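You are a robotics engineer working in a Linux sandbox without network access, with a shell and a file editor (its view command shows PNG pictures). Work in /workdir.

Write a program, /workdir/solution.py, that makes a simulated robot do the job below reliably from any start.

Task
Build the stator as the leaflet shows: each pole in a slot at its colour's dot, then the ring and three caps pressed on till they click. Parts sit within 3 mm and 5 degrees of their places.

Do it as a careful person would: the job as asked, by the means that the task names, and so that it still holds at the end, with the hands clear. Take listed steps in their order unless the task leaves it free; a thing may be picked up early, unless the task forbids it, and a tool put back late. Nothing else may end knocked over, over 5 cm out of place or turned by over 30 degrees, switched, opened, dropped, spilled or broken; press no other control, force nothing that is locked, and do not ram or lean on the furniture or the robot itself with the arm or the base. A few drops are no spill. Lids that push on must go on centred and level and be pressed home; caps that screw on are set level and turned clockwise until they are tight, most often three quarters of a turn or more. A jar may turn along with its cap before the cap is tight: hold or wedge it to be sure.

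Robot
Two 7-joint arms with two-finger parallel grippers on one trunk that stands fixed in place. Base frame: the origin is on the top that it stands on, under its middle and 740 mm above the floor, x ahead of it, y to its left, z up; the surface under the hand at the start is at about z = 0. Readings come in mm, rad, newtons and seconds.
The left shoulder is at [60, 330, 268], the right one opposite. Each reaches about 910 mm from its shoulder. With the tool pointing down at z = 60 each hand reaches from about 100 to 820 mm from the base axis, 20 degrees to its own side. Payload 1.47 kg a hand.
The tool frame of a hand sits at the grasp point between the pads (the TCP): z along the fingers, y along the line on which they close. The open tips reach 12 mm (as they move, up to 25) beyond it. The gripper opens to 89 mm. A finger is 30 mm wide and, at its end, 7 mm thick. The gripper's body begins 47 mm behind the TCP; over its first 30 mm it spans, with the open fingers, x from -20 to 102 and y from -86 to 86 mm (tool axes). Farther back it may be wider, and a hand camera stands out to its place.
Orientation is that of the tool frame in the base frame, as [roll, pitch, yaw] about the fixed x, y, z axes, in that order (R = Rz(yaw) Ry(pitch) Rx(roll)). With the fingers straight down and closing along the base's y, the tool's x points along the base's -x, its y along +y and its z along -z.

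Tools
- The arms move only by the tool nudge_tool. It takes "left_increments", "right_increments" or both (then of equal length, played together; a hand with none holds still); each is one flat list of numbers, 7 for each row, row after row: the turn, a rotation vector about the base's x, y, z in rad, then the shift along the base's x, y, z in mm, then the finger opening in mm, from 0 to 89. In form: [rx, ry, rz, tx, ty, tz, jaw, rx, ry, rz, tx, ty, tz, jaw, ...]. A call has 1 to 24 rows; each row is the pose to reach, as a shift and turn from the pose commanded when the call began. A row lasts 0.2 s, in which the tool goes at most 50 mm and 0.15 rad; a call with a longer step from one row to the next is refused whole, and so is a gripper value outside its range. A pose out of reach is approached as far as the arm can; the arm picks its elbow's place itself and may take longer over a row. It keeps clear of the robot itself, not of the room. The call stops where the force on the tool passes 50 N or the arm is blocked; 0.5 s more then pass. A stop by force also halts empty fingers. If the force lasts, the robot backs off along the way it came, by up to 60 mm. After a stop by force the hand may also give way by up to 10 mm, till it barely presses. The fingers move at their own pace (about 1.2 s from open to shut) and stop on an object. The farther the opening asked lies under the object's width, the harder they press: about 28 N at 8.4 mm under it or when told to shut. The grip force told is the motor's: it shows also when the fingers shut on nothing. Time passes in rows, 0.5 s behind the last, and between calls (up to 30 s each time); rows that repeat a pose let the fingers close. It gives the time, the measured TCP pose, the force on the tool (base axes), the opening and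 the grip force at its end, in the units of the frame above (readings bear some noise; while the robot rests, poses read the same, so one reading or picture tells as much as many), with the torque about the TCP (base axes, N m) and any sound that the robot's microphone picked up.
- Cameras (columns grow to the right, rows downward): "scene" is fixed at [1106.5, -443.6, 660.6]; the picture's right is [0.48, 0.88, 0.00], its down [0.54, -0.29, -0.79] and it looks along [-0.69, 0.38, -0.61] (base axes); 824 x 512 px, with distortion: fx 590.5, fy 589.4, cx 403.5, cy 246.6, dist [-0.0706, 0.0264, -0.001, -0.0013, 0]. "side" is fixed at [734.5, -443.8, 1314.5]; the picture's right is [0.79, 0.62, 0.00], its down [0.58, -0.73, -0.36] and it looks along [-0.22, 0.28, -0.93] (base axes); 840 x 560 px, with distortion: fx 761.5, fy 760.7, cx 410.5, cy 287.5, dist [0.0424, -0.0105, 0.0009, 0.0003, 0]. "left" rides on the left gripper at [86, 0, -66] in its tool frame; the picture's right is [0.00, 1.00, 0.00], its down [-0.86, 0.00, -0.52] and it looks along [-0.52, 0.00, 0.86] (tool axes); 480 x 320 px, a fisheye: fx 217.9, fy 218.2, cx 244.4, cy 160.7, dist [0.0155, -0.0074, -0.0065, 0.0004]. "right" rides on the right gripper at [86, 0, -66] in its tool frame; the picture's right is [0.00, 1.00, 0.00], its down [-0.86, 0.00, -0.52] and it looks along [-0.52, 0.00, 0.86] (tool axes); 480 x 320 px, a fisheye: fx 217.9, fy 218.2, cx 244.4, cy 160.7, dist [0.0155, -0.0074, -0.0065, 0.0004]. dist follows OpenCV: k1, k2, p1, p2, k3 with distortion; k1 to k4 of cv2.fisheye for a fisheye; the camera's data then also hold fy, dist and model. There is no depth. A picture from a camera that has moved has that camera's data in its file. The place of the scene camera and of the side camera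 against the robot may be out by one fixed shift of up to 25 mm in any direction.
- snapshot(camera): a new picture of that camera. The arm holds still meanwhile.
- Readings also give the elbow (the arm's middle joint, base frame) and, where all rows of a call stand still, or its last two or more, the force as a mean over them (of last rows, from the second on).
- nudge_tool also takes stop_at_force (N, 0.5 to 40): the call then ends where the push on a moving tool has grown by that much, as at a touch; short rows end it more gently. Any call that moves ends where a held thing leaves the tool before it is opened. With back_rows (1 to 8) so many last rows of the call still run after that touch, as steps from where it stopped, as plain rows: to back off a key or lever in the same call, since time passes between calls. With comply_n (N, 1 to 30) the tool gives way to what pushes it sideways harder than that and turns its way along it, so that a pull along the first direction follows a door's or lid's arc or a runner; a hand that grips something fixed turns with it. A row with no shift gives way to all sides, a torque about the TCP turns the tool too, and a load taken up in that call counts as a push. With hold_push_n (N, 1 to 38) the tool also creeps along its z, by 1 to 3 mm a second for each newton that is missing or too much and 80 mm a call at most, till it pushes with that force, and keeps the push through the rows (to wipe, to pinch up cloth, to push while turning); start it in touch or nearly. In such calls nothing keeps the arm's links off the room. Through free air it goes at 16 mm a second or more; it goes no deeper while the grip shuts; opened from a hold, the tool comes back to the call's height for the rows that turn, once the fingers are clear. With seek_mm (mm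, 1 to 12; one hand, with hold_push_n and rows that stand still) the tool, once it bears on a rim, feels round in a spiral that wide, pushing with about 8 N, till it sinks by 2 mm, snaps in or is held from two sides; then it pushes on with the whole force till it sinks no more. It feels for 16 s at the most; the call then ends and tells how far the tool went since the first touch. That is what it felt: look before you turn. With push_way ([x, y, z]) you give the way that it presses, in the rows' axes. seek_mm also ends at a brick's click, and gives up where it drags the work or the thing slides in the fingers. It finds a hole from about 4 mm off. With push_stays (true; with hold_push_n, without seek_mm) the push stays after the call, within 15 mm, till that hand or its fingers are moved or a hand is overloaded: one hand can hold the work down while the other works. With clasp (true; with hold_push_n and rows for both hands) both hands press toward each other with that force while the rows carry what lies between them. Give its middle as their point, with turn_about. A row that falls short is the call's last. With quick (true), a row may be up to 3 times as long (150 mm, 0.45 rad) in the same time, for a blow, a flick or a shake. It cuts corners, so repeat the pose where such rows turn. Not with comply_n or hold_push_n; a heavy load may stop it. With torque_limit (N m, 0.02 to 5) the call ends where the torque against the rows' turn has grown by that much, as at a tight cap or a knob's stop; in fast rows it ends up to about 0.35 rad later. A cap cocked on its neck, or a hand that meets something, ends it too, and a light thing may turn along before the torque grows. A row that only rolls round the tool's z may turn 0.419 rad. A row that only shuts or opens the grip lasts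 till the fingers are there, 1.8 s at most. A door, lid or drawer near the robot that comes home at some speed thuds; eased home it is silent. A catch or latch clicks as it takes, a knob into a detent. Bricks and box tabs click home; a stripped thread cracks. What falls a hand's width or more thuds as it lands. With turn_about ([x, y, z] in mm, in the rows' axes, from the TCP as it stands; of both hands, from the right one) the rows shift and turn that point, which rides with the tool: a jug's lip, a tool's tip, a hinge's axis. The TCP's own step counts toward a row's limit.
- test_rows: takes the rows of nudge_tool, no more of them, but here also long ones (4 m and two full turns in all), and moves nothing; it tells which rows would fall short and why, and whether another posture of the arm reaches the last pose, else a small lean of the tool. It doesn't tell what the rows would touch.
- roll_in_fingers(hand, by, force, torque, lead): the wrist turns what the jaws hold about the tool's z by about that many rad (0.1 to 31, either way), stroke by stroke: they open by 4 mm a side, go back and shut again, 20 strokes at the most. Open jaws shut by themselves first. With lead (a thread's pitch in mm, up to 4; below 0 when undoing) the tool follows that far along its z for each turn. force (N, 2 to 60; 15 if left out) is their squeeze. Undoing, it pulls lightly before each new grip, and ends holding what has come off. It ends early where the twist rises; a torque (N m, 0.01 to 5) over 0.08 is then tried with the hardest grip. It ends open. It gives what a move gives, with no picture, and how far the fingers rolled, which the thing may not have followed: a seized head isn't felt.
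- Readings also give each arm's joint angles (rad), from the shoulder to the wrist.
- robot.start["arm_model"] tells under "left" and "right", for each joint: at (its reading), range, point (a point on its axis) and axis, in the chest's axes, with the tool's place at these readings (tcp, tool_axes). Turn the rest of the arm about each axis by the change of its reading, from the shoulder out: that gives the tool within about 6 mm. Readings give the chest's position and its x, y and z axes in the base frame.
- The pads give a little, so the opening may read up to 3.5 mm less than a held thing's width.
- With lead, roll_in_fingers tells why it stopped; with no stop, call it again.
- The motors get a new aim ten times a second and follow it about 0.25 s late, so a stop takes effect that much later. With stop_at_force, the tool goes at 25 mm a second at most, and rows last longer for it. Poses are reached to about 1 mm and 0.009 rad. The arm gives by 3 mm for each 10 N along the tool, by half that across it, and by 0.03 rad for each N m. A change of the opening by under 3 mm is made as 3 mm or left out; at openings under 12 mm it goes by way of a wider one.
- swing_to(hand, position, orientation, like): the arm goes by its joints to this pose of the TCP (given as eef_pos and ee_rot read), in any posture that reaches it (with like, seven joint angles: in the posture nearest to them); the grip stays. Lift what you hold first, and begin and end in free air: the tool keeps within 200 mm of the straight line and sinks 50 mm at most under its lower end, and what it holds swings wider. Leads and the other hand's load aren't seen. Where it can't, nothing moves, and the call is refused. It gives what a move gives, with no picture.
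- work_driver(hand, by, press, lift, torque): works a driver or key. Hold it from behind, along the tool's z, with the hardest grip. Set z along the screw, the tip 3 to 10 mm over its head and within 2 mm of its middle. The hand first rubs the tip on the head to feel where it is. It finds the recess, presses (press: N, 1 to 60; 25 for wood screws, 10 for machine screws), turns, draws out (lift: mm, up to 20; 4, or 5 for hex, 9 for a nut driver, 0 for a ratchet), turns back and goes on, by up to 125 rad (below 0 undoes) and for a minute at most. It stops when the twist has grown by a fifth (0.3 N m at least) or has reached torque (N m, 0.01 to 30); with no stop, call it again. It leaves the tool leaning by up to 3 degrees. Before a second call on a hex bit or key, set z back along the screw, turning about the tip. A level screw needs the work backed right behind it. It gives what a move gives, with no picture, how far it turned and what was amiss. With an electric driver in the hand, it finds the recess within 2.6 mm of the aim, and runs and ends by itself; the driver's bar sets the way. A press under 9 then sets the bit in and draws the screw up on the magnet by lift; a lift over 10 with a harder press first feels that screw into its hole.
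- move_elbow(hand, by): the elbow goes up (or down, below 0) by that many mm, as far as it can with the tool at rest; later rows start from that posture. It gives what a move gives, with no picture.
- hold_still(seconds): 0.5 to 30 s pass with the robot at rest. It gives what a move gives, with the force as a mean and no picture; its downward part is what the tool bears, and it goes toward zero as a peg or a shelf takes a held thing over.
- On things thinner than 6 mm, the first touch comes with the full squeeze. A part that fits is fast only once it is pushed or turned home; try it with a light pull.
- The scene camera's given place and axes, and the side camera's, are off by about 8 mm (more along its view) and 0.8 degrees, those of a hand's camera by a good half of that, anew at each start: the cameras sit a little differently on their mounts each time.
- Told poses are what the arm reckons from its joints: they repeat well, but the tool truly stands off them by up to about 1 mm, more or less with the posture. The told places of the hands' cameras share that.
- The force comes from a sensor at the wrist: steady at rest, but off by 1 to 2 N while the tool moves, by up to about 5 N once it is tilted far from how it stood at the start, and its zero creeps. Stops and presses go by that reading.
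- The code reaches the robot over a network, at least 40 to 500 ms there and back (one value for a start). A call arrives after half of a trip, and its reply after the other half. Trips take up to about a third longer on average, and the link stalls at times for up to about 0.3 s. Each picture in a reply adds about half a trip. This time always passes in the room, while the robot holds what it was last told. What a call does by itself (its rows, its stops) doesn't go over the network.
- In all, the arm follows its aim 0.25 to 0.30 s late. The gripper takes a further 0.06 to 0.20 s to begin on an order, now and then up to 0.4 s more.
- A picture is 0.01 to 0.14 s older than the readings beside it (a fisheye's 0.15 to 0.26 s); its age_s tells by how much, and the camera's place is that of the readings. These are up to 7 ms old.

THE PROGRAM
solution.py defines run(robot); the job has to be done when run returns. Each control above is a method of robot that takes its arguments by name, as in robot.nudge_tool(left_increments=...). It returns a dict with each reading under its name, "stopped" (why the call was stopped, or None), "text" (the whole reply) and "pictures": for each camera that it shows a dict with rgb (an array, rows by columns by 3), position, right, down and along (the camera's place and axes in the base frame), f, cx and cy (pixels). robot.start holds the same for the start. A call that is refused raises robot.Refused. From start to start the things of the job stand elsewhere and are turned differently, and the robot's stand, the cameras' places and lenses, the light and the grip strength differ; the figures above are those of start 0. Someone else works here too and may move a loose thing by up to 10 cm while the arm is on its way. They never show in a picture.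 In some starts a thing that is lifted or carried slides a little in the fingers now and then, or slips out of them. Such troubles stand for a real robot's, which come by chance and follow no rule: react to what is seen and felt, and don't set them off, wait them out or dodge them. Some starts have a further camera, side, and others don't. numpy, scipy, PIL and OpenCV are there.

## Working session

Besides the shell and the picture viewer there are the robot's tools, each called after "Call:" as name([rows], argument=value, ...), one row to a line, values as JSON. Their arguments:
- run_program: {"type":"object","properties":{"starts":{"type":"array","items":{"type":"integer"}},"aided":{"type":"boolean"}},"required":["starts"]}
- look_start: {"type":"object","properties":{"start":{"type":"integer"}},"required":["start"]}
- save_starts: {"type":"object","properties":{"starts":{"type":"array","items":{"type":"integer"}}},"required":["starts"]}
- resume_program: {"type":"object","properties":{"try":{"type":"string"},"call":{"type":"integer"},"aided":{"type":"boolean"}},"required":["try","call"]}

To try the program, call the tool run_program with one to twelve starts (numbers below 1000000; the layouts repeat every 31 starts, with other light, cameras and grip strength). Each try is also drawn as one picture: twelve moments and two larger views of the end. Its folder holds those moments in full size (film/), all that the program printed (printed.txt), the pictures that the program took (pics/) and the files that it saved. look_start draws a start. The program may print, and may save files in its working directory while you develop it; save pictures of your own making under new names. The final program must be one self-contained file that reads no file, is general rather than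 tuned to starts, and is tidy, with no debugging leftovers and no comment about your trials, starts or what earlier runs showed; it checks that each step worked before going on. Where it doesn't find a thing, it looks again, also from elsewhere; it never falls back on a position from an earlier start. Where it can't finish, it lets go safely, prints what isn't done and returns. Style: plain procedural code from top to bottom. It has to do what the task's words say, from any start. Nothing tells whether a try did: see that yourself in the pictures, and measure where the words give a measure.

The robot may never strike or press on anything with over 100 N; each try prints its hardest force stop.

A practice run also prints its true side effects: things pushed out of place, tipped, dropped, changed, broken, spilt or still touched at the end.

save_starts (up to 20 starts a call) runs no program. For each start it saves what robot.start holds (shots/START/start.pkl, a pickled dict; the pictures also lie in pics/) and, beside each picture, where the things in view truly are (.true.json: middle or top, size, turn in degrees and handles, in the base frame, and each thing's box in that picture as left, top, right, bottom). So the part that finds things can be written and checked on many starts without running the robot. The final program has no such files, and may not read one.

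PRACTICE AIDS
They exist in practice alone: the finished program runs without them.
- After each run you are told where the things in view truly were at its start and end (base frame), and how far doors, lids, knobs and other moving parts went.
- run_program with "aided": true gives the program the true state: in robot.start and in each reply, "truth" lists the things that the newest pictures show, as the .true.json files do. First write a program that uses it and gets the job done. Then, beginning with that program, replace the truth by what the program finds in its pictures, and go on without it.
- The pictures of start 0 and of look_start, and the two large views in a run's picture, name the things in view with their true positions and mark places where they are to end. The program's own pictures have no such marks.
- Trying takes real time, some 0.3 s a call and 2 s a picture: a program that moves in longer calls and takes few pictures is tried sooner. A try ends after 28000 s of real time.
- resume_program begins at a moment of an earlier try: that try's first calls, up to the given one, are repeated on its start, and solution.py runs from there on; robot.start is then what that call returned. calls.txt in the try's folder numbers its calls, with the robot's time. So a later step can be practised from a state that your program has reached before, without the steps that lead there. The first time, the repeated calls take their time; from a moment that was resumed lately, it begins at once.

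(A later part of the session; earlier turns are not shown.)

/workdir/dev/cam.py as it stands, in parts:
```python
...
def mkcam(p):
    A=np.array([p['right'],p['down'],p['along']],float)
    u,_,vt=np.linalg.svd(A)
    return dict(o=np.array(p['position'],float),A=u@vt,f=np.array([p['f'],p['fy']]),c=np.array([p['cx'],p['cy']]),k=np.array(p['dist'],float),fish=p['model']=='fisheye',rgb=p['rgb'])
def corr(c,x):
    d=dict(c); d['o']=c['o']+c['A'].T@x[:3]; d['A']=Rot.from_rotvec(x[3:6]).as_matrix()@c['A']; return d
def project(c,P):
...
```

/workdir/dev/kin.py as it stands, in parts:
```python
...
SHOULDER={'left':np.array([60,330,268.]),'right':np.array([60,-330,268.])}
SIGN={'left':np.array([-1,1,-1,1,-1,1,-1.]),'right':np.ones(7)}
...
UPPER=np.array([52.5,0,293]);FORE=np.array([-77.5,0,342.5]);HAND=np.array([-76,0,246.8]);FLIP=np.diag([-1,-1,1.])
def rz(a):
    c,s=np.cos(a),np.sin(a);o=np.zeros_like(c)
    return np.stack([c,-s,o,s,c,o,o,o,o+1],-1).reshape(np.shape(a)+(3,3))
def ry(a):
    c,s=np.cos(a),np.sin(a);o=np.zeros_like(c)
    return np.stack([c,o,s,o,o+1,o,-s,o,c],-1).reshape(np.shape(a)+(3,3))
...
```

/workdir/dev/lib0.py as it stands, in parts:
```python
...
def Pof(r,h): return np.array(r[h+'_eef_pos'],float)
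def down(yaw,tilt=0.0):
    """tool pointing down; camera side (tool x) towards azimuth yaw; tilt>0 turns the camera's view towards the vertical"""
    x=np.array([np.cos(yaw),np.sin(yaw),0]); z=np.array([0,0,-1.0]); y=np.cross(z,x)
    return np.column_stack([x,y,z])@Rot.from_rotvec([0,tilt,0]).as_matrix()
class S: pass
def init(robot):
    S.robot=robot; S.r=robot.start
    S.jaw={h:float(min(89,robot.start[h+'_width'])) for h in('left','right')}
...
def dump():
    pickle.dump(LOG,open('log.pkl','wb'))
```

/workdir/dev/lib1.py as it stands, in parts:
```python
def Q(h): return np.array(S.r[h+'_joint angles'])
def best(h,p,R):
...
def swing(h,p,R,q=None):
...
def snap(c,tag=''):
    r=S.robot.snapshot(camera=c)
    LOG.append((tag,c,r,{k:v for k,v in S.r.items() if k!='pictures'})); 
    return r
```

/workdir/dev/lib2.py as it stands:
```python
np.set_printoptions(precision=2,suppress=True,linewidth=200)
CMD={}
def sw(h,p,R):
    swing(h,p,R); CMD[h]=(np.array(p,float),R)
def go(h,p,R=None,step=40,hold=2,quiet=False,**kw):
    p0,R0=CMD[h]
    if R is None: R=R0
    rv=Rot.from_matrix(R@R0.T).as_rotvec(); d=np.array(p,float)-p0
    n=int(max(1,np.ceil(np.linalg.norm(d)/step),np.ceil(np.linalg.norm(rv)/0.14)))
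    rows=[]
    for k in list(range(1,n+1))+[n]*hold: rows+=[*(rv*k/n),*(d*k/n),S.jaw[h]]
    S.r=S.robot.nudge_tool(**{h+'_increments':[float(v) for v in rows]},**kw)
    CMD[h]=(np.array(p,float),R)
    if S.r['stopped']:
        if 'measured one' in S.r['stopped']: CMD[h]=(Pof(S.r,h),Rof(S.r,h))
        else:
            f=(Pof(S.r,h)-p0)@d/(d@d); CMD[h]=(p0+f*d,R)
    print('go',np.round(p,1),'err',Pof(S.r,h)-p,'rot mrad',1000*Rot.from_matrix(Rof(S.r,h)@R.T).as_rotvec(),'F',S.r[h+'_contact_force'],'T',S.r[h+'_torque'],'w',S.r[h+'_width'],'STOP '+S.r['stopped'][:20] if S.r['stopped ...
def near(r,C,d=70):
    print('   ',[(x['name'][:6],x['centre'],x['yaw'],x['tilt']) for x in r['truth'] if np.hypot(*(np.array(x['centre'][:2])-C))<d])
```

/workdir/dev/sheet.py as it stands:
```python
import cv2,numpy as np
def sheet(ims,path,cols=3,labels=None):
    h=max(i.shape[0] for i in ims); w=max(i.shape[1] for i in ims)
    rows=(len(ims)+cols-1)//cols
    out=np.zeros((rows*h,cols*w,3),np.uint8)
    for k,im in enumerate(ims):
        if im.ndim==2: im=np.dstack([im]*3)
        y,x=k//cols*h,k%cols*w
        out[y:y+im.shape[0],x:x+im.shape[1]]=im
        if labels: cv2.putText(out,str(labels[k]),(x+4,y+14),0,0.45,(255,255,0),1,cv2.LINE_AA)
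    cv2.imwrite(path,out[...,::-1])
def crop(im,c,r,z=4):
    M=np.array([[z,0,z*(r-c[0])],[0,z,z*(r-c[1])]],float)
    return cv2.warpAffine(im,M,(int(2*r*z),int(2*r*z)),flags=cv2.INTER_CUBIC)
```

Call:
run_program(starts=[1,4,8,9,13,17], aided=true)

```text
start 1: the program ran to its end; ended at 91 s after 83 calls; force stops 0; side effects: none; picture: runs/006_start1/film.png
truly, at the start (base frame, mm): stator carrier middle [546.0, -11.0, 32.0], turned -84.0 degrees; red stator pole middle [373.0, -154.0, 19.0], turned 117.0 degrees; yellow stator pole middle [747.0, -131.0, 19.0], turned -166.0 degrees; blue stator pole middle [254.0, -56.0, 19.0], turned 105.0 degrees; red stator pole middle [541.0, -147.0, 19.0], turned 34.0 degrees; yellow stator pole middle [492.0, 115.0, 19.0], turned -121.0 degrees; blue stator pole middle [675.0, -111.0, 19.0], turned -176.0 degrees; red stator pole middle [160.0, -109.0, 19.0], turned -91.0 degrees; yellow stator pole middle [416.0, 10.0, 19.0], turned -123.0 degrees; blue stator pole middle [683.0, 17.0, 19.0], turned -118.0 degrees; connection ring middle [302.0, 147.0, 14.0], turned 65.0 degrees; masking cap middle [756.0, -6.0, 9.0], turned 61.0 degrees; masking cap middle [852.0, 49.0, 9.0], turned -80.0 degrees; masking cap middle [800.0, 121.0, 9.0], turned 19.0 degrees; stator leaflet middle [583.0, 295.0, 133.0], turned -8.0 degrees
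truly, at the end (base frame, mm): stator carrier middle [546.0, -11.0, 32.0], turned -84.0 degrees; red stator pole middle [374.0, -154.0, 19.0], turned 117.0 degrees; yellow stator pole middle [747.0, -131.0, 19.0], turned -166.0 degrees; blue stator pole middle [254.0, -57.0, 19.0], turned 105.0 degrees; red stator pole middle [550.0, -132.0, 19.0], turned 28.0 degrees; yellow stator pole middle [493.0, 117.0, 19.0], turned -121.0 degrees; blue stator pole middle [675.0, -111.0, 19.0], turned -176.0 degrees; red stator pole middle [160.0, -109.0, 19.0], turned -91.0 degrees; yellow stator pole middle [417.0, 11.0, 19.0], turned -123.0 degrees; blue stator pole middle [683.0, 17.0, 19.0], turned -118.0 degrees; connection ring middle [302.0, 147.0, 14.0], turned 65.0 degrees; masking cap middle [756.0, -6.0, 9.0], turned 61.0 degrees; masking cap middle [852.0, 49.0, 9.0], turned -80.0 degrees; masking cap middle [800.0, 121.0, 9.0], turned 19.0 degrees; stator leaflet middle [583.0, 295.0, 133.0], turned -8.0 degrees

start 4: the program ran to its end; ended at 129 s after 103 calls; force stops 0; side effects: none; picture: runs/006_start4/film.png
truly, at the start (base frame, mm): stator carrier middle [383.0, -168.0, 32.0], turned -43.0 degrees; red stator pole middle [207.0, -200.0, 19.0], turned -72.0 degrees; yellow stator pole middle [476.0, -419.0, 19.0], turned -117.0 degrees; blue stator pole middle [149.0, -138.0, 19.0], turned 126.0 degrees; red stator pole middle [545.0, -222.0, 19.0], turned -106.0 degrees; yellow stator pole middle [347.0, 26.0, 19.0], turned 20.0 degrees; blue stator pole middle [433.0, -310.0, 19.0], turned 2.0 degrees; red stator pole middle [108.0, -30.0, 19.0], turned 127.0 degrees; yellow stator pole middle [258.0, -52.0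, 19.0], turned -98.0 degrees; blue stator pole middle [497.0, -267.0, 19.0], turned -127.0 degrees; connection ring middle [207.0, 45.0, 14.0], turned -151.0 degrees; masking cap middle [565.0, -370.0, 9.0], turned -65.0 degrees; masking cap middle [679.0, -331.0, 9.0], turned 79.0 degrees; masking cap middle [579.0, -466.0, 9.0], turned -122.0 degrees; stator leaflet middle [585.0, 55.0, 133.0], turned -43.0 degrees
truly, at the end (base frame, mm): stator carrier middle [383.0, -168.0, 32.0], turned -43.0 degrees; red stator pole middle [207.0, -200.0, 19.0], turned -72.0 degrees; yellow stator pole middle [476.0, -418.0, 19.0], turned -117.0 degrees; blue stator pole middle [149.0, -138.0, 19.0], turned 126.0 degrees; red stator pole middle [545.0, -222.0, 19.0], turned -106.0 degrees; yellow stator pole middle [346.0, 25.0, 19.0], turned 20.0 degrees; blue stator pole middle [433.0, -310.0, 19.0], turned 3.0 degrees; red stator pole middle [108.0, -30.0, 19.0], turned 127.0 degrees; yellow stator pole middle [259.0, -51.0, 19.0], turned -98.0 degrees; blue stator pole middle [496.0, -267.0, 19.0], turned -127.0 degrees; connection ring middle [207.0, 45.0, 14.0], turned -151.0 degrees; masking cap middle [565.0, -370.0, 9.0], turned -65.0 degrees; masking cap middle [679.0, -331.0, 9.0], turned 79.0 degrees; masking cap middle [579.0, -466.0, 9.0], turned -122.0 degrees; stator leaflet middle [585.0, 55.0, 133.0], turned -43.0 degrees

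start 8: the program ran to its end; ended at 138 s after 103 calls; force stops 0; side effects: none; picture: runs/006_start8/film.png
truly, at the start (base frame, mm): stator carrier middle [454.0, 45.0, 32.0], turned 120.0 degrees; red stator pole middle [395.0, -206.0, 19.0], turned -151.0 degrees; yellow stator pole middle [693.0, -118.0, 19.0], turned 41.0 degrees; blue stator pole middle [214.0, -22.0, 19.0], turned -56.0 degrees; red stator pole middle [609.0, 14.0, 19.0], turned -75.0 degrees; yellow stator pole middle [286.0, 142.0, 19.0], turned 69.0 degrees; blue stator pole middle [509.0, -101.0, 19.0], turned -29.0 degrees; red stator pole middle [98.0, -6.0, 19.0], turned -180.0 degrees; yellow stator pole middle [299.0, 77.0, 19.0], turned 6.0 degrees; blue stator pole middle [603.0, 122.0, 19.0], turned -91.0 degrees; connection ring middle [150.0, 134.0, 14.0], turned -160.0 degrees; masking cap middle [674.0, 34.0, 9.0], turned -121.0 degrees; masking cap middle [809.0, 95.0, 9.0], turned 74.0 degrees; masking cap middle [734.0, -7.0, 9.0], turned -8.0 degrees; stator leaflet middle [472.0, 321.0, 133.0], turned -7.0 degrees
truly, at the end (base frame, mm): stator carrier middle [454.0, 45.0, 32.0], turned 120.0 degrees; red stator pole middle [395.0, -207.0, 19.0], turned -151.0 degrees; yellow stator pole middle [693.0, -118.0, 19.0], turned 41.0 degrees; blue stator pole middle [213.0, -22.0, 19.0], turned -56.0 degrees; red stator pole middle [610.0, 13.0, 19.0], turned -75.0 degrees; yellow stator pole middle [286.0, 141.0, 19.0], turned 69.0 degrees; blue stator pole middle [509.0, -102.0, 19.0], turned -29.0 degrees; red stator pole middle [98.0, -6.0, 19.0], turned -180.0 degrees; yellow stator pole middle [298.0, 77.0, 19.0], turned 6.0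 degrees; blue stator pole middle [603.0, 122.0, 19.0], turned -91.0 degrees; connection ring middle [150.0, 134.0, 14.0], turned -160.0 degrees; masking cap middle [674.0, 34.0, 9.0], turned -121.0 degrees; masking cap middle [809.0, 95.0, 9.0], turned 74.0 degrees; masking cap middle [734.0, -7.0, 9.0], turned -8.0 degrees; stator leaflet middle [472.0, 321.0, 133.0], turned -7.0 degrees

start 9: the program ran to its end; ended at 129 s after 100 calls; force stops 0; side effects: none; picture: runs/006_start9/film.png
truly, at the start (base frame, mm): stator carrier middle [415.0, -120.0, 32.0], turned 92.0 degrees; red stator pole middle [284.0, -83.0, 19.0], turned -40.0 degrees; yellow stator pole middle [692.0, -58.0, 19.0], turned 177.0 degrees; blue stator pole middle [207.0, -99.0, 19.0], turned -62.0 degrees; red stator pole middle [585.0, 23.0, 19.0], turned -129.0 degrees; yellow stator pole middle [343.0, 138.0, 19.0], turned -142.0 degrees; blue stator pole middle [559.0, -59.0, 19.0], turned 153.0 degrees; red stator pole middle [303.0, 60.0, 19.0], turned -61.0 degrees; yellow stator pole middle [427.0, 71.0, 19.0], turned -95.0 degrees; blue stator pole middle [718.0, 71.0, 19.0], turned -140.0 degrees; connection ring middle [160.0, 29.0, 14.0], turned -107.0 degrees; masking cap middle [626.0, 143.0, 9.0], turned 31.0 degrees; masking cap middle [770.0, 74.0, 9.0], turned -86.0 degrees; masking cap middle [613.0, 105.0, 9.0], turned -54.0 degrees; stator leaflet middle [526.0, 323.0, 133.0], turned -10.0 degrees
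truly, at the end (base frame, mm): stator carrier middle [415.0, -120.0, 32.0], turned 92.0 degrees; red stator pole middle [283.0, -81.0, 19.0], turned -40.0 degrees; yellow stator pole middle [692.0, -58.0, 19.0], turned 177.0 degrees; blue stator pole middle [208.0, -99.0, 19.0], turned -62.0 degrees; red stator pole middle [546.0, 62.0, 19.0], turned -123.0 degrees; yellow stator pole middle [342.0, 138.0, 19.0], turned -142.0 degrees; blue stator pole middle [559.0, -58.0, 19.0], turned 153.0 degrees; red stator pole middle [303.0, 60.0, 19.0], turned -61.0 degrees; yellow stator pole middle [427.0, 71.0, 19.0], turned -95.0 degrees; blue stator pole middle [718.0, 71.0, 19.0], turned -140.0 degrees; connection ring middle [160.0, 29.0, 14.0], turned -107.0 degrees; masking cap middle [626.0, 143.0, 9.0], turned 31.0 degrees; masking cap middle [770.0, 74.0, 9.0], turned -86.0 degrees; masking cap middle [613.0, 105.0, 9.0], turned -54.0 degrees; stator leaflet middle [526.0, 323.0, 133.0], turned -10.0 degrees

start 13: the program ran to its end; ended at 81 s after 69 calls; force stops 0; side effects: none; picture: runs/006_start13/film.png
truly, at the start (base frame, mm): stator carrier middle [459.0, -39.0, 32.0], turned -6.0 degrees; red stator pole middle [322.0, 59.0, 19.0], turned -167.0 degrees; yellow stator pole middle [679.0, -3.0, 19.0], turned -63.0 degrees; blue stator pole middle [257.0, -40.0, 19.0], turned -78.0 degrees; red stator pole middle [617.0, 6.0, 19.0], turned -108.0 degrees; yellow stator pole middle [303.0, 148.0, 19.0], turned -170.0 degrees; blue stator pole middle [655.0, -87.0, 19.0], turned -69.0 degrees; red stator pole middle [101.0, 49.0, 19.0], turned -149.0 degrees; yellow stator pole middle [322.0, -111.0, 19.0], turned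 87.0 degrees; blue stator pole middle [641.0, 112.0, 19.0], turned 54.0 degrees; connection ring middle [225.0, 79.0, 14.0], turned -34.0 degrees; masking cap middle [754.0, -116.0, 9.0], turned 23.0 degrees; masking cap middle [754.0, 95.0, 9.0], turned -55.0 degrees; masking cap middle [729.0, 227.0, 9.0], turned 60.0 degrees; stator leaflet middle [437.0, 328.0, 133.0], turned -13.0 degrees
truly, at the end (base frame, mm): stator carrier middle [459.0, -39.0, 32.0], turned -6.0 degrees; red stator pole middle [323.0, 61.0, 19.0], turned -167.0 degrees; yellow stator pole middle [679.0, -3.0, 19.0], turned -63.0 degrees; blue stator pole middle [257.0, -40.0, 19.0], turned -78.0 degrees; red stator pole middle [617.0, 6.0, 19.0], turned -108.0 degrees; yellow stator pole middle [305.0, 146.0, 19.0], turned -170.0 degrees; blue stator pole middle [655.0, -87.0, 19.0], turned -69.0 degrees; red stator pole middle [101.0, 49.0, 19.0], turned -149.0 degrees; yellow stator pole middle [322.0, -111.0, 19.0], turned 87.0 degrees; blue stator pole middle [641.0, 112.0, 19.0], turned 54.0 degrees; connection ring middle [225.0, 79.0, 14.0], turned -34.0 degrees; masking cap middle [754.0, -116.0, 9.0], turned 23.0 degrees; masking cap middle [754.0, 95.0, 9.0], turned -55.0 degrees; masking cap middle [729.0, 227.0, 9.0], turned 60.0 degrees; stator leaflet middle [437.0, 328.0, 133.0], turned -13.0 degrees

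start 17: the program ran to its end; ended at 126 s after 97 calls; force stops 0; side effects: none; picture: runs/006_start17/film.png
truly, at the start (base frame, mm): stator carrier middle [344.0, -237.0, 32.0], turned -39.0 degrees; red stator pole middle [179.0, -282.0, 19.0], turned -61.0 degrees; yellow stator pole middle [528.0, -367.0, 19.0], turned -146.0 degrees; blue stator pole middle [217.0, -11.0, 19.0], turned -100.0 degrees; red stator pole middle [534.0, -264.0, 19.0], turned 64.0 degrees; yellow stator pole middle [488.0, -129.0, 19.0], turned -169.0 degrees; blue stator pole middle [449.0, -395.0, 19.0], turned -142.0 degrees; red stator pole middle [121.0, -26.0, 19.0], turned 68.0 degrees; yellow stator pole middle [263.0, -73.0, 19.0], turned -9.0 degrees; blue stator pole middle [693.0, -270.0, 19.0], turned -81.0 degrees; connection ring middle [367.0, 12.0, 14.0], turned 28.0 degrees; masking cap middle [478.0, -292.0, 9.0], turned -80.0 degrees; masking cap middle [754.0, -424.0, 9.0], turned -86.0 degrees; masking cap middle [639.0, -254.0, 9.0], turned -121.0 degrees; stator leaflet middle [658.0, -12.0, 133.0], turned -44.0 degrees
truly, at the end (base frame, mm): stator carrier middle [344.0, -237.0, 32.0], turned -39.0 degrees; red stator pole middle [179.0, -282.0, 19.0], turned -61.0 degrees; yellow stator pole middle [527.0, -355.0, 19.0], turned -156.0 degrees; blue stator pole middle [217.0, -9.0, 19.0], turned -100.0 degrees; red stator pole middle [535.0, -264.0, 19.0], turned 64.0 degrees; yellow stator pole middle [501.0, -88.0, 13.0], turned 168.0 degrees; blue stator pole middle [449.0, -395.0, 19.0], turned -143.0 degrees; red stator pole middle [121.0, -26.0, 19.0], turned 68.0 degrees; yellow stator pole middle [261.0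, -73.0, 19.0], turned -9.0 degrees; blue stator pole middle [693.0, -270.0, 19.0], turned -81.0 degrees; connection ring middle [367.0, 12.0, 14.0], turned 28.0 degrees; masking cap middle [478.0, -292.0, 9.0], turned -80.0 degrees; masking cap middle [754.0, -424.0, 9.0], turned -86.0 degrees; masking cap middle [639.0, -254.0, 9.0], turned -121.0 degrees; stator leaflet middle [658.0, -12.0, 133.0], turned -44.0 degrees
```

```bash
cd /workdir; for d in $(ls -d runs/* | tail -6); do echo $d; grep -v '^ *$' $d/printed.txt | sed 's/  */ /g' | cut -c1-260; done
```

```text
runs/006_start1
40 red 21 0.0 [ 0 0 21] t0 w36.5 | [-1 -1 21] t0 w36.5 | [-1 0 20] t0 w36.5 | [-1 0 20] t0 w36.5 | [-1 0 21] t0 w36.5 ST
56.5 blue 39 0.1 [ 0 -1 38] t0 w23.6 | [ 0 -2 37] t0 w23.6 | [ 0 -1 37] t0 w23.6 | [ 1 -2 37] t0 w23.6 | [ 0 -1 38] t0 w23.6 ST
40 red 55 0.1 [ 0 0 21] t0 w36.5 | [ 7 16 107] t0 w4.4 STOP stopped in row 5 (right hand): the held thing left the tool; the commanded pose is now the measured one | [-65 12 106] t0 w0.0 | [ 7 16 106] t0 w0.0
56.5 yell 73 0.1 [ 0 1 37] t0 w23.6 | [ 0 2 37] t0 w23.6 | [ 1 1 37] t0 w23.6 | [ 1 1 37] t0 w23.6 | [ 1 2 37] t0 w23.6
40 yell 91 0.1 [ 0 0 21] t0 w36.5 | [ 0 0 21] t0 w36.5 | [ 0 0 21] t0 w36.5 | [ 0 0 21] t0 w36.5 | [ 0 1 21] t0 w36.5
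runs/006_start13
56.5 red 22 0.0 [ 1 1 37] t0 w23.5 | [ 1 1 38] t0 w23.5 | [ 1 1 38] t0 w23.5 | [ 1 1 38] t0 w23.5 | [ 1 1 37] t0 w23.5
40 blue 42 0.1 [ 0 0 21] t0 w36.3 | [ 1 0 21] t0 w36.3 | [ 1 0 21] t0 w36.3 | [ 0 -1 21] t0 w36.3 | [ 1 0 21] t0 w36.3 ST
56.5 yell 61 0.1 [-2 2 38] t0 w23.5 | [-2 1 37] t0 w23.5 | [-3 1 38] t0 w23.5 | [-2 1 37] t0 w23.5 | [-2 2 37] t0 w23.5
40 yell 81 0.1 [-1 0 21] t0 w36.3 | [ 0 0 21] t0 w36.3 | [ 0 1 21] t0 w36.3 | [-1 0 22] t0 w36.3 | [ 0 0 21] t0 w36.3 ST
runs/006_start17
40 yell 21 0.0 [-1 -1 21] t0 w36.5 | [-10 -6 106] t0 w3.2 STOP stopped in row 5 (right hand): the held thing left the tool; the commanded pose is now the measured one | [ 56 -65 106] t0 w0.0 | [-10 -7 106] t0 w0.0
56.5 blue 43 0.1 [ 0 -1 38] t0 w23.7 | [ 0 -1 38] t0 w23.7 | [ 0 -2 38] t0 w23.7 | [ 1 -2 38] t0 w23.7 | [ 0 -2 38] t0 w23.7
40 red 64 0.0 [ 1 -1 21] t0 w36.5 | [ 1 0 21] t0 w36.5 | [ 1 0 21] t0 w36.5 | [ 0 -1 21] t0 w36.5 | [ 1 0 21] t0 w36.5
56.5 yell 83 0.0 [ 0 -1 37] t0 w23.7 | [-38 -20 112] t90 w0.0 STOP stopped in row 4 (right hand): the held thing left the tool; the commanded pose is now the measured one | [-57 -27 111] t90 w0.0 | [-37 -21 112] t90 w0.0
40 blue 104 0.2 [ 0 0 21] t0 w36.5 | [ 1 -1 21] t0 w36.5 | [ 1 0 21] t0 w36.5 | [ 1 0 21] t0 w36.5 | [ 1 0 21] t0 w36.5
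56.5 yell 126 0.0 [-1 -2 38] t0 w23.7 | [ 0 -2 37] t0 w23.7 | [ 0 -2 38] t0 w23.7 | [ 0 -2 38] t0 w23.7 | [ 0 -2 38] t0 w23.7
runs/006_start4
56.5 yell 25 0.0 [ 0 -1 37] t0 w23.5 | [-1 -1 37] t0 w23.5 | [ 0 -1 38] t0 w23.5 | [ 0 -1 37] t0 w23.5 | [-1 -1 38] t0 w23.5 ST
40 red 45 0.1 [ 0 0 21] t0 w36.5 | [-1 1 21] t0 w36.5 | [-2 -1 21] t0 w36.5 | [ 0 0 21] t0 w36.5 | [ 0 0 21] t0 w36.5
56.5 yell 67 0.0 [-1 -1 37] t0 w23.5 | [ 0 -1 37] t0 w23.5 | [ 0 -1 37] t0 w23.5 | [ 0 -2 37] t0 w23.5 | [ 0 -1 37] t0 w23.5
40 blue 87 0.0 [ 0 0 21] t0 w36.5 | [ 0 0 22] t0 w36.5 | [ 0 0 21] t0 w36.5 | [ 0 0 20] t0 w36.5 | [ 0 0 21] t0 w36.5
56.5 yell 108 0.0 [-1 1 38] t0 w23.5 | [ 0 1 38] t0 w23.5 | [ 0 1 38] t0 w23.5 | [-1 1 37] t0 w23.5 | [-1 1 38] t0 w23.5
40 blue 129 0.0 [ 0 -1 21] t0 w36.5 | [ 0 0 21] t0 w36.5 | [ 1 0 21] t0 w36.5 | [ 1 1 20] t0 w36.5 | [ 1 0 21] t0 w36.5
runs/006_start8
40 red 27 0.0 [ 0 0 21] t0 w36.4 | [ 0 0 21] t0 w36.4 | [ 0 0 21] t0 w36.4 | [ 0 0 20] t0 w36.4 | [ 0 0 21] t0 w36.4
56.5 blue 49 0.0 [ 1 1 37] t0 w23.6 | [ 0 1 37] t0 w23.6 | [ 0 1 37] t0 w23.6 | [ 0 1 37] t0 w23.6 | [ 1 1 37] t0 w23.6
40 red 72 0.0 [ 0 0 21] t0 w36.4 | [ 0 0 21] t0 w36.4 | [-1 0 22] t0 w36.4 | [ 0 0 21] t0 w36.4 | [-1 -1 21] t0 w36.4
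56.5 yell 93 0.1 [ 1 2 38] t0 w23.6 | [ 1 1 38] t0 w23.6 | [ 1 1 37] t0 w23.6 | [ 1 1 37] t0 w23.6 | [ 1 1 38] t0 w23.6
40 blue 116 0.1 [ 1 -1 21] t0 w36.4 | [ 0 -1 21] t0 w36.4 | [-1 -1 21] t0 w36.4 | [ 1 0 21] t0 w36.4 | [ 1 0 21] t0 w36.4
56.5 yell 138 0.0 [ 0 1 38] t0 w23.6 | [ 1 2 37] t0 w23.6 | [-1 1 38] t0 w23.6 | [ 1 1 37] t0 w23.6 | [ 0 1 38] t0 w23.6 ST
runs/006_start9
56.5 red 21 0.1 [ 0 1 38] t0 w23.8 | [-1 2 37] t0 w23.8 | [ 0 1 38] t0 w23.8 | [-1 2 38] t0 w23.8 | [-1 2 37] t0 w23.8
40 blue 42 0.1 [ 0 0 21] t0 w36.3 | [-1 1 21] t0 w36.3 | [-1 0 21] t0 w36.3 | [ 0 0 21] t0 w36.3 | [-1 0 21] t0 w36.3 ST
56.5 red 60 0.0 [-55 -6 37] t0 w0.0 | [-55 -6 106] t0 w0.0 | [-72 -38 106] t0 w0.0 | [-55 -6 106] t0 w0.0
40 yell 79 0.1 [ 0 1 21] t0 w36.3 | [ 0 1 21] t0 w36.3 | [ 0 1 21] t0 w36.3 | [ 0 1 20] t0 w36.3 | [ 0 1 21] t0 w36.3
56.5 blue 108 0.1 [ 0 0 37] t0 w23.8 | [ 0 -1 37] t0 w23.8 | [ 1 -1 37] t0 w23.8 | [ 0 0 37] t0 w23.8 | [-1 0 37] t0 w23.8 ST
40 red 129 0.0 [ 0 -1 21] t0 w36.3 | [ 0 -1 21] t0 w36.3 | [ 1 -1 21] t0 w36.3 | [ 0 -1 21] t0 w36.3 | [ 0 -1 21] t0 w36.3
```

```bash
cd /workdir; cat > dev/exp5.py <<'EOF'
import builtins
P=builtins.print
def print(*a,**k): pass
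def look(h,target,az,dist,tilt,tag):
    R=down(az,tilt)
    al=R@np.array([-0.5186,0,0.855])
    p=np.array(target,float)-al*dist-R@np.array([86,0,-66.])
    sw(h,p,R); S.r=S.robot.hold_still(seconds=0.6)
    return snap(h,tag)
def run(robot):
    init(robot)
    # the hand seen from the side by the other hand and by the fixed cameras
    sw('left',[420,130,300],down(np.pi/2+0.3))
    sw('right',[400,-200,200],down(0.)); 
    for az in (0,np.pi/2,np.pi):
        sw('right',[450,-170,120],down(az+np.pi/2*0)); S.r=S.robot.hold_still(seconds=0.6)
        snap('scene','hand');snap('side','hand')
    swing('left',[330,300,450],down(np.pi))
    h='right'
    for az in (np.pi,2.0,0.8,-0.6,-1.8): look(h,[472,46,20],az,190,0,'carrier')
    look(h,[472,46,20],np.pi,190,0.45,'carrier'); look(h,[472,46,20],np.pi,230,-0.35,'carrier')
    for az in (np.pi,2.4,1.6,0.8,0,-0.8,-1.6,-2.4):
        R=down(az,0.2); cam=np.array([322,-108,25])+np.array([np.cos(az)*30,np.sin(az)*30,85])
        sw(h,cam-R@np.array([86,0,-66.])+[0,0,25],R); S.r=S.robot.hold_still(seconds=0.6); snap(h,'pole')
    for az in (np.pi,1.6,0,-1.6):
        sw(h,[322,-108,100],down(az)); go(h,[322,-108,45]); S.r=S.robot.hold_still(seconds=0.6); snap(h,'pole'); go(h,[322,-108,100])
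    for az in (np.pi/2,0.5,-0.6,-1.5):
        sw(h,[173,105,110],down(az)); 
        if np.linalg.norm(Pof(S.r,h)-[173,105,110])>3: P('no',az); continue
        snap(h,'ring'); go(h,[173,105,45]); S.r=S.robot.hold_still(seconds=0.6); snap(h,'ring'); go(h,[173,105,110])
    dump()
EOF
cat dev/lib0.py dev/kin.py dev/lib1.py dev/lib2.py dev/exp5.py dev/mute.txt | sed "s/finally: print(' '/finally: P(' '/" > solution.py
```

```text
(no output)
```

Call:
run_program(starts=[0], aided=true)

```text
start 0: the program ran to its end; ended at 165 s after 104 calls; force stops 0; side effects: none; picture: runs/007_start0/film.png
truly, at the start (base frame, mm): stator carrier middle [472.0, 46.0, 32.0], turned -179.0 degrees; red stator pole middle [437.0, -137.0, 19.0], turned 58.0 degrees; yellow stator pole middle [658.0, -23.0, 19.0], turned -155.0 degrees; blue stator pole middle [322.0, -108.0, 19.0], turned -86.0 degrees; red stator pole middle [609.0, -94.0, 19.0], turned -106.0 degrees; yellow stator pole middle [231.0, 10.0, 19.0], turned 66.0 degrees; blue stator pole middle [526.0, -151.0, 19.0], turned -168.0 degrees; red stator pole middle [158.0, -120.0, 19.0], turned -99.0 degrees; yellow stator pole middle [434.0, -69.0, 19.0], turned -98.0 degrees; blue stator pole middle [589.0, 66.0, 19.0], turned 73.0 degrees; connection ring middle [173.0, 105.0, 14.0], turned 111.0 degrees; masking cap middle [712.0, -17.0, 9.0], turned -56.0 degrees; masking cap middle [828.0, -49.0, 9.0], turned 131.0 degrees; masking cap middle [635.0, 148.0, 9.0], turned 7.0 degrees; stator leaflet middle [439.0, 328.0, 133.0], turned -4.0 degrees
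truly, at the end (base frame, mm): stator carrier middle [472.0, 46.0, 32.0], turned -179.0 degrees; red stator pole middle [437.0, -137.0, 19.0], turned 58.0 degrees; yellow stator pole middle [658.0, -23.0, 19.0], turned -155.0 degrees; blue stator pole middle [322.0, -108.0, 19.0], turned -86.0 degrees; red stator pole middle [609.0, -94.0, 19.0], turned -106.0 degrees; yellow stator pole middle [231.0, 10.0, 19.0], turned 66.0 degrees; blue stator pole middle [526.0, -151.0, 19.0], turned -168.0 degrees; red stator pole middle [158.0, -120.0, 19.0], turned -99.0 degrees; yellow stator pole middle [434.0, -69.0, 19.0], turned -98.0 degrees; blue stator pole middle [589.0, 66.0, 19.0], turned 73.0 degrees; connection ring middle [173.0, 105.0, 14.0], turned 111.0 degrees; masking cap middle [712.0, -17.0, 9.0], turned -56.0 degrees; masking cap middle [828.0, -49.0, 9.0], turned 131.0 degrees; masking cap middle [635.0, 148.0, 9.0], turned 7.0 degrees; stator leaflet middle [439.0, 328.0, 133.0], turned -4.0 degrees
```

```bash
cd /workdir; python3 -c "
import pickle,sys,glob,json;sys.path.insert(0,'dev')
from sheet import *; from cam import *
L=pickle.load(open('runs/007_start0/log.pkl','rb'))
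print([(i,l[0]) for i,l in enumerate(L)])
g=lambda im:(255*(im/255.)**0.6).astype(np.uint8)
C=[mkcam(r['pictures'][c]) for t,c,r,s in L]
ims=[crop(g(C[i]['rgb']),project(C[i],[322,-108,19]),45,3.5) for i in range(13,25)]
ims+=[crop(g(C[i]['rgb']),project(C[i],[173,105,14]),63,2.5) for i in range(26,len(L),2)][:3]
def load(f):
    p=json.load(open(f[:-3]+'json'));p['rgb']=cv2.imread(f)[...,::-1].copy();return mkcam(p)
for d,P,sl in (('006_start17',[501,-88,13],slice(25,None)),('005_start0',[430,-84,18],slice(8,None))):
    cs=[load(f) for f in sorted(glob.glob(f'runs/{d}/pics/*right.png'))[sl]]
    cs=sorted([c for c in cs if np.linalg.norm(project(c,P)-[244,120])<120],key=lambda c:np.linalg.norm(c['o']-P))
    ims+=[crop(g(c['rgb']),project(c,P),45,3.5) for c in cs[:6:2]]
sheet(ims[:20],'view/a.png',5)
sheet([crop(C[i]['rgb'],project(C[i],[450,-170,230]),130,2) for i in range(6)],'view/b.png',3)
"
```

```text
[(0, 'hand'), (1, 'hand'), (2, 'hand'), (3, 'hand'), (4, 'hand'), (5, 'hand'), (6, 'carrier'), (7, 'carrier'), (8, 'carrier'), (9, 'carrier'), (10, 'carrier'), (11, 'carrier'), (12, 'carrier'), (13, 'pole'), (14, 'pole'), (15, 'pole'), (16, 'pole'), (17, 'pole'), (18, 'pole'), (19, 'pole'), (20, 'pole'), (21, 'pole'), (22, 'pole'), (23, 'pole'), (24, 'pole'), (25, 'ring'), (26, 'ring'), (27, 'ring'), (28, 'ring'), (29, 'ring'), (30, 'ring'), (31, 'ring'), (32, 'ring')]
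```

View /workdir/view/a.png

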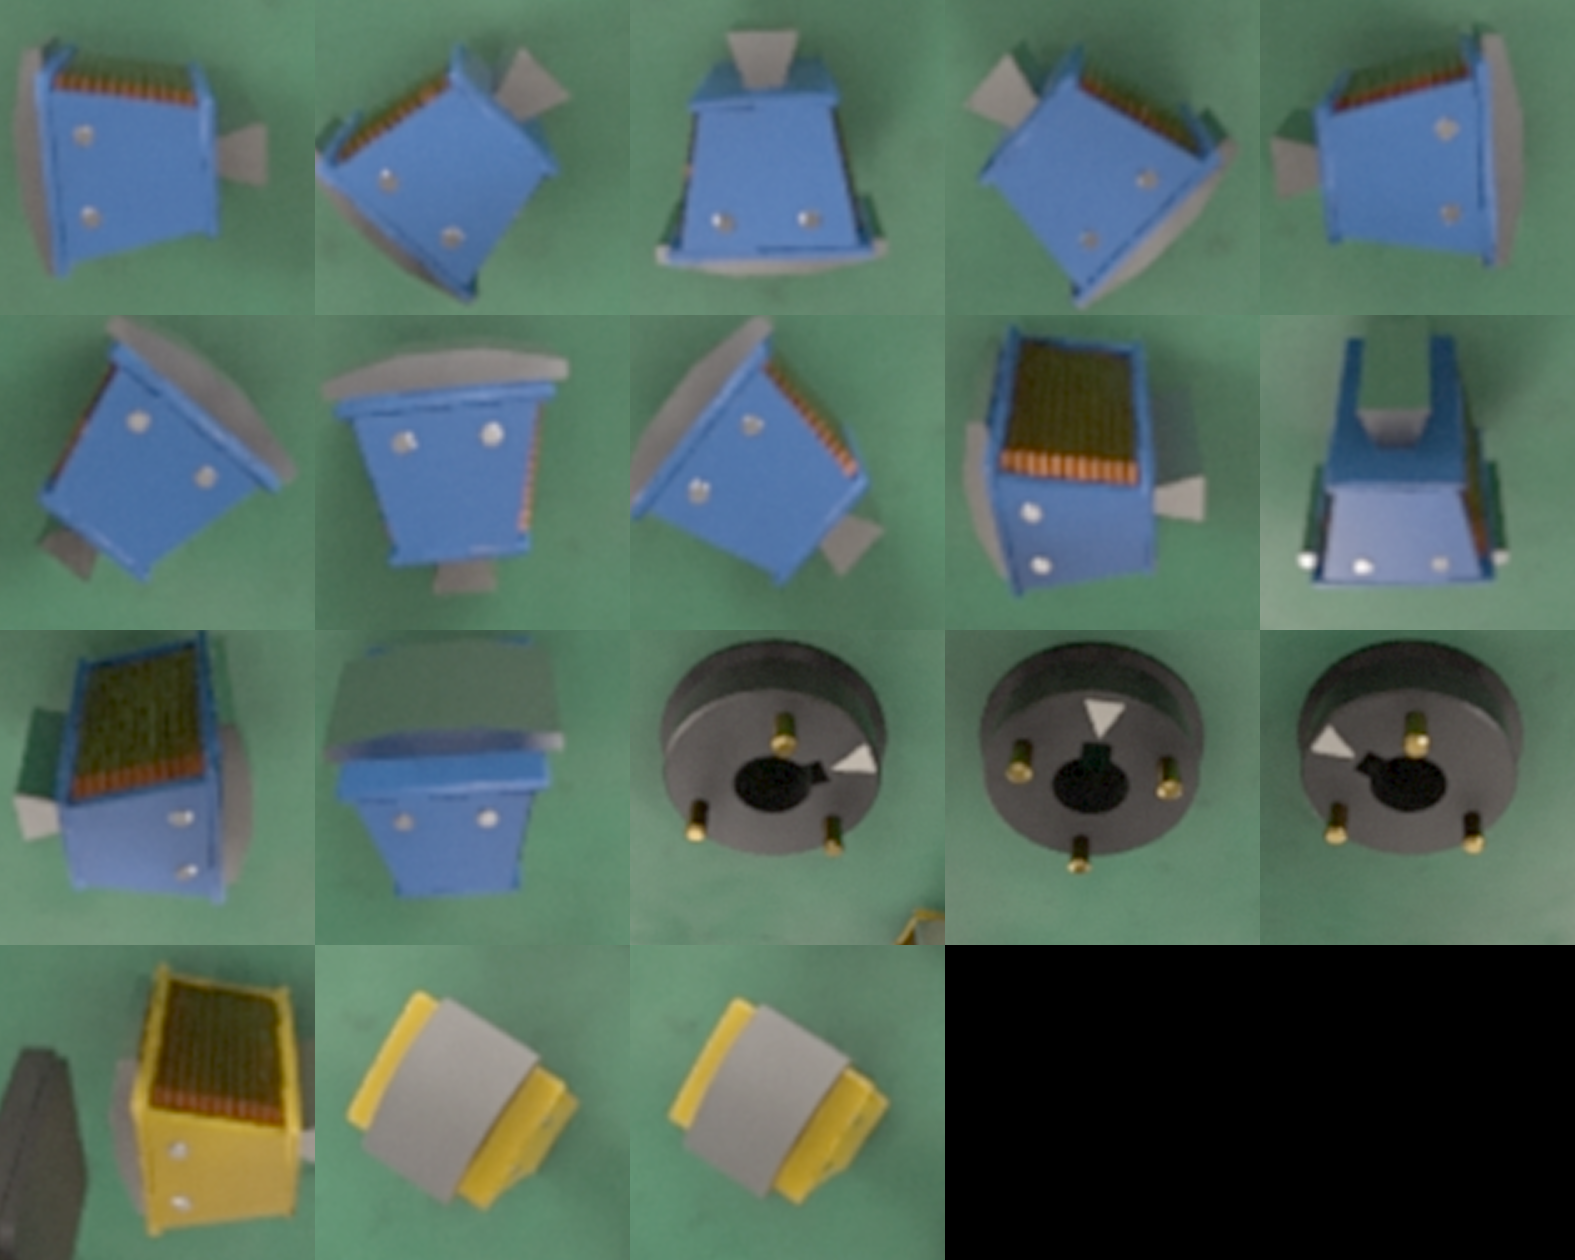

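View /workdir/view/b.png

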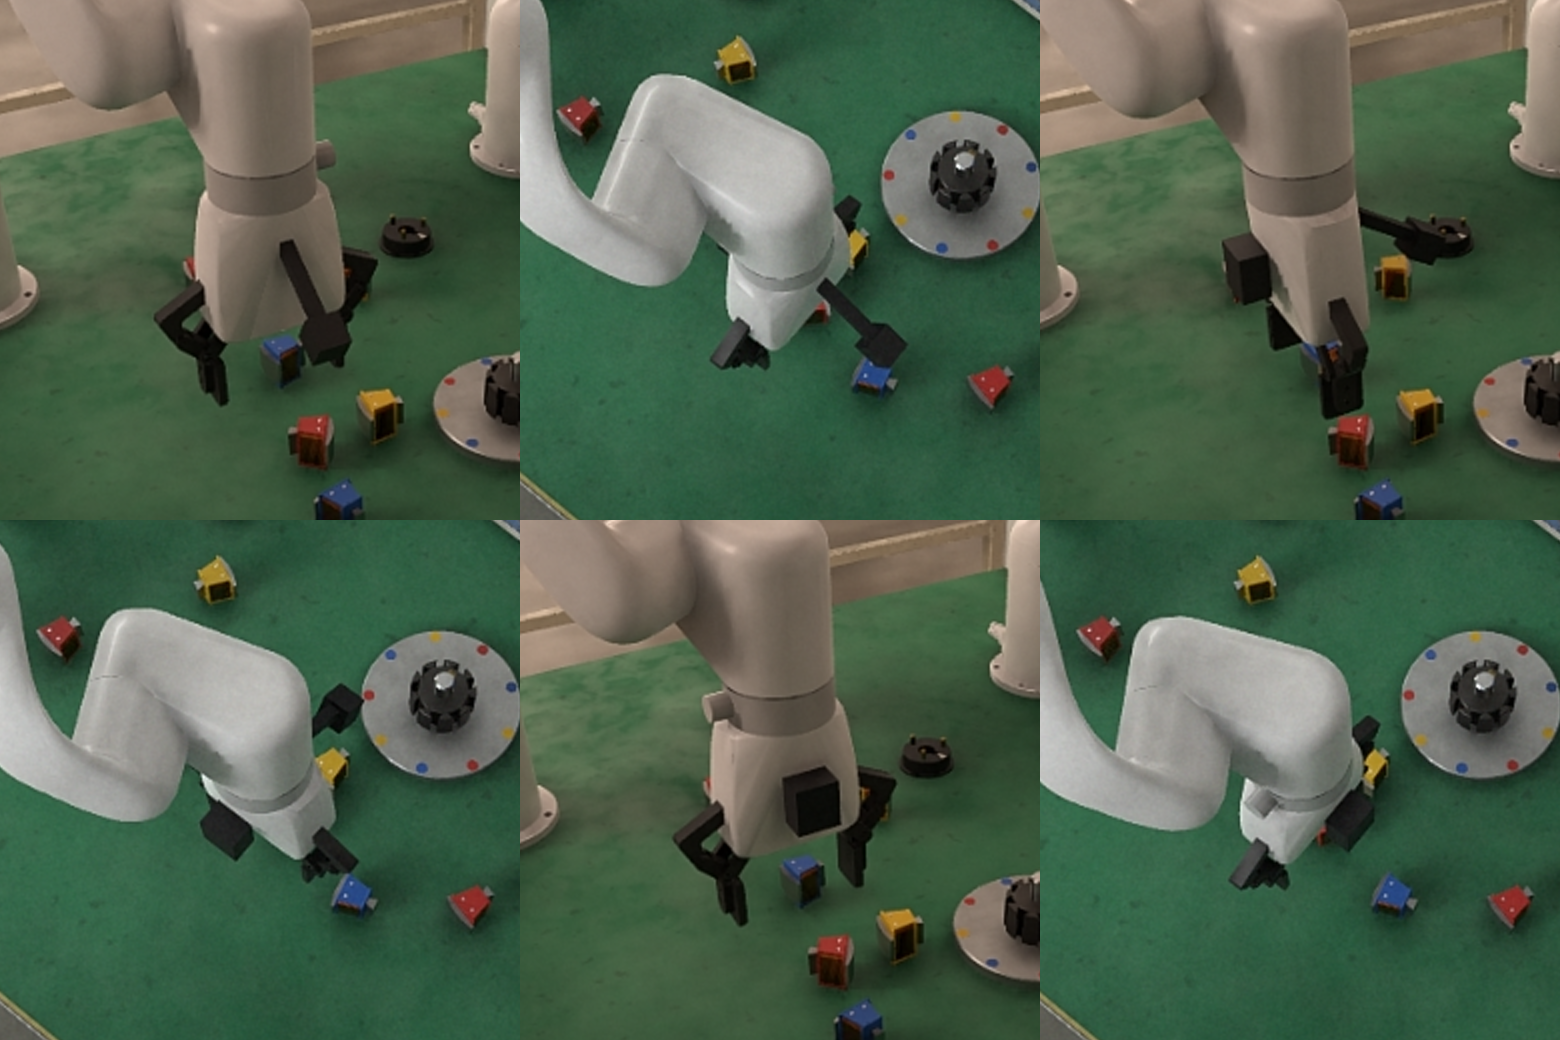

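```bash
cd /workdir; cat > dev/starts.py <<'EOF'
import sys; sys.path.insert(0,'dev')
from cam import *; from sheet import *; import json
def load(i):
    s=pickle.load(open(f'shots/{i}/start.pkl','rb')); T={}
    for c in s['pictures']:
        T[c]=json.load(open(f'shots/{i}/pics/000_{c}.true.json'))['things']
    return s,T
def truecam(s,T,n):
    c=mkcam(s['pictures'][n]); H,W=c['rgb'].shape[:2]
    th=[t for t in T[n] if ('pole' in t['name'] or 'cap' in t['name']) and min(t['box'][:2])>2 and t['box'][2]<W-2 and t['box'][3]<H-2]
    P=np.array([t['centre'] for t in th]); uv=np.array([[(t['box'][0]+t['box'][2])/2-.5,(t['box'][1]+t['box'][3])/2-.5] for t in th])
    r=least_squares(lambda x:np.r_[(project(corr(c,x),P)-uv).ravel(),x/np.array([15,15,15,.012,.012,.012])],np.zeros(6),loss='soft_l1',x_scale=[1,1,1,.001,.001,.001])
    return corr(c,r.x),r.x
EOF
cat > dev/t5.py <<'EOF'
import sys; sys.path.insert(0,'dev')
from starts import *; from kin import *
def frames(h,q):
    q=np.asarray(q)*SIGN[h]
    R1=rz(q[...,0]);R2=R1@ry(q[...,1]);R3=R2@rz(q[...,2]);R4=R3@ry(q[...,3]);R5=R4@rz(q[...,4]);R6=R5@ry(q[...,5]);R7=R6@rz(q[...,6])@FLIP
    E=SHOULDER[h]+R3@UPPER;W=E+R4@FORE
    return [(SHOULDER[h],np.eye(3)),(SHOULDER[h],R1),(SHOULDER[h],R2),(E,R3),(E,R4),(W,R5),(W,R6),(W+R6@HAND,R7)]
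exec(open('dev/caps.py').read())
def circ(im,c,p,r,col):
    v=p-c['o'];d=np.linalg.norm(v);v/=d
    if d<r*1.2 or (c['A']@v)[2]<.6: return
    a=np.cross(v,[0,0,1]);a/=np.linalg.norm(a);b=np.cross(v,a);t=np.linspace(0,6.283,40)[:,None]
    cv2.polylines(im,[np.int32(project(c,p+r*(np.cos(t)*a+np.sin(t)*b))*16)],True,col,1,cv2.LINE_AA,4)
cols=[(255,0,0),(255,128,0),(255,255,0),(0,255,0),(0,255,255),(0,0,255),(255,0,255),(255,255,255)]
ims=[]
for i,n in eval(sys.argv[1]):
    s,T=load(i);c,x=truecam(s,T,n);im=c['rgb'].copy()
    for h in SIGN:
        F=frames(h,s[h+'_joint angles'])
        for k,a,b,r in LINKS:
            for t in np.linspace(0,1,int(np.linalg.norm(np.subtract(a,b))/60)+2): circ(im,c,F[k][0]+F[k][1]@(np.array(a)*(1-t)+np.array(b)*t),r,cols[k])
    for a,b,r in MAST:
        for t in np.linspace(0,1,int(np.linalg.norm(np.subtract(a,b))/50)+2): circ(im,c,np.array(a)*(1-t)+np.array(b)*t,r,(255,100,100))
    ims.append(im)
sheet(ims,'view/a.png',2)
EOF
cat > dev/caps.py <<'EOF'
LINKS=[(0,(0,0,-268),(0,0,-100),55),(1,(0,0,-100),(0,0,0),55),(2,(0,60,0),(0,60,60),52),(2,(0,0,150),(0,0,190),50),(3,(-50,0,-90),(0,0,0),50),(4,(0,-60,0),(-77,-60,60),50),(4,(-77,0,130),(-77,0,175),45),(5,(0,0,-170),(0,-60,0),45),(6,(0,0,0),(-76,0,0),45),(6,(-76,0,0),(-76,0,100),42)]
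MAST=[((-10,0,0),(-10,0,60),45),((-10,0,100),(-10,0,900),20)]
EOF
python3 dev/t5.py "[(0,'side'),(16,'scene'),(26,'scene'),(15,'scene'),(6,'side'),(6,'scene')]"
```

```text
Traceback (most recent call last):
  File "/workdir/dev/t5.py", line 17, in <module>
    s,T=load(i);c,x=truecam(s,T,n);im=c['rgb'].copy()
                    ~~~~~~~^^^^^^^
  File "/workdir/dev/starts.py", line 10, in truecam
    th=[t for t in T[n] if ('pole' in t['name'] or 'cap' in t['name']) and min(t['box'][:2])>2 and t['box'][2]<W-2 and t['box'][3]<H-2]
                                                                               ~^^^^^^^
KeyError: 'box'
```

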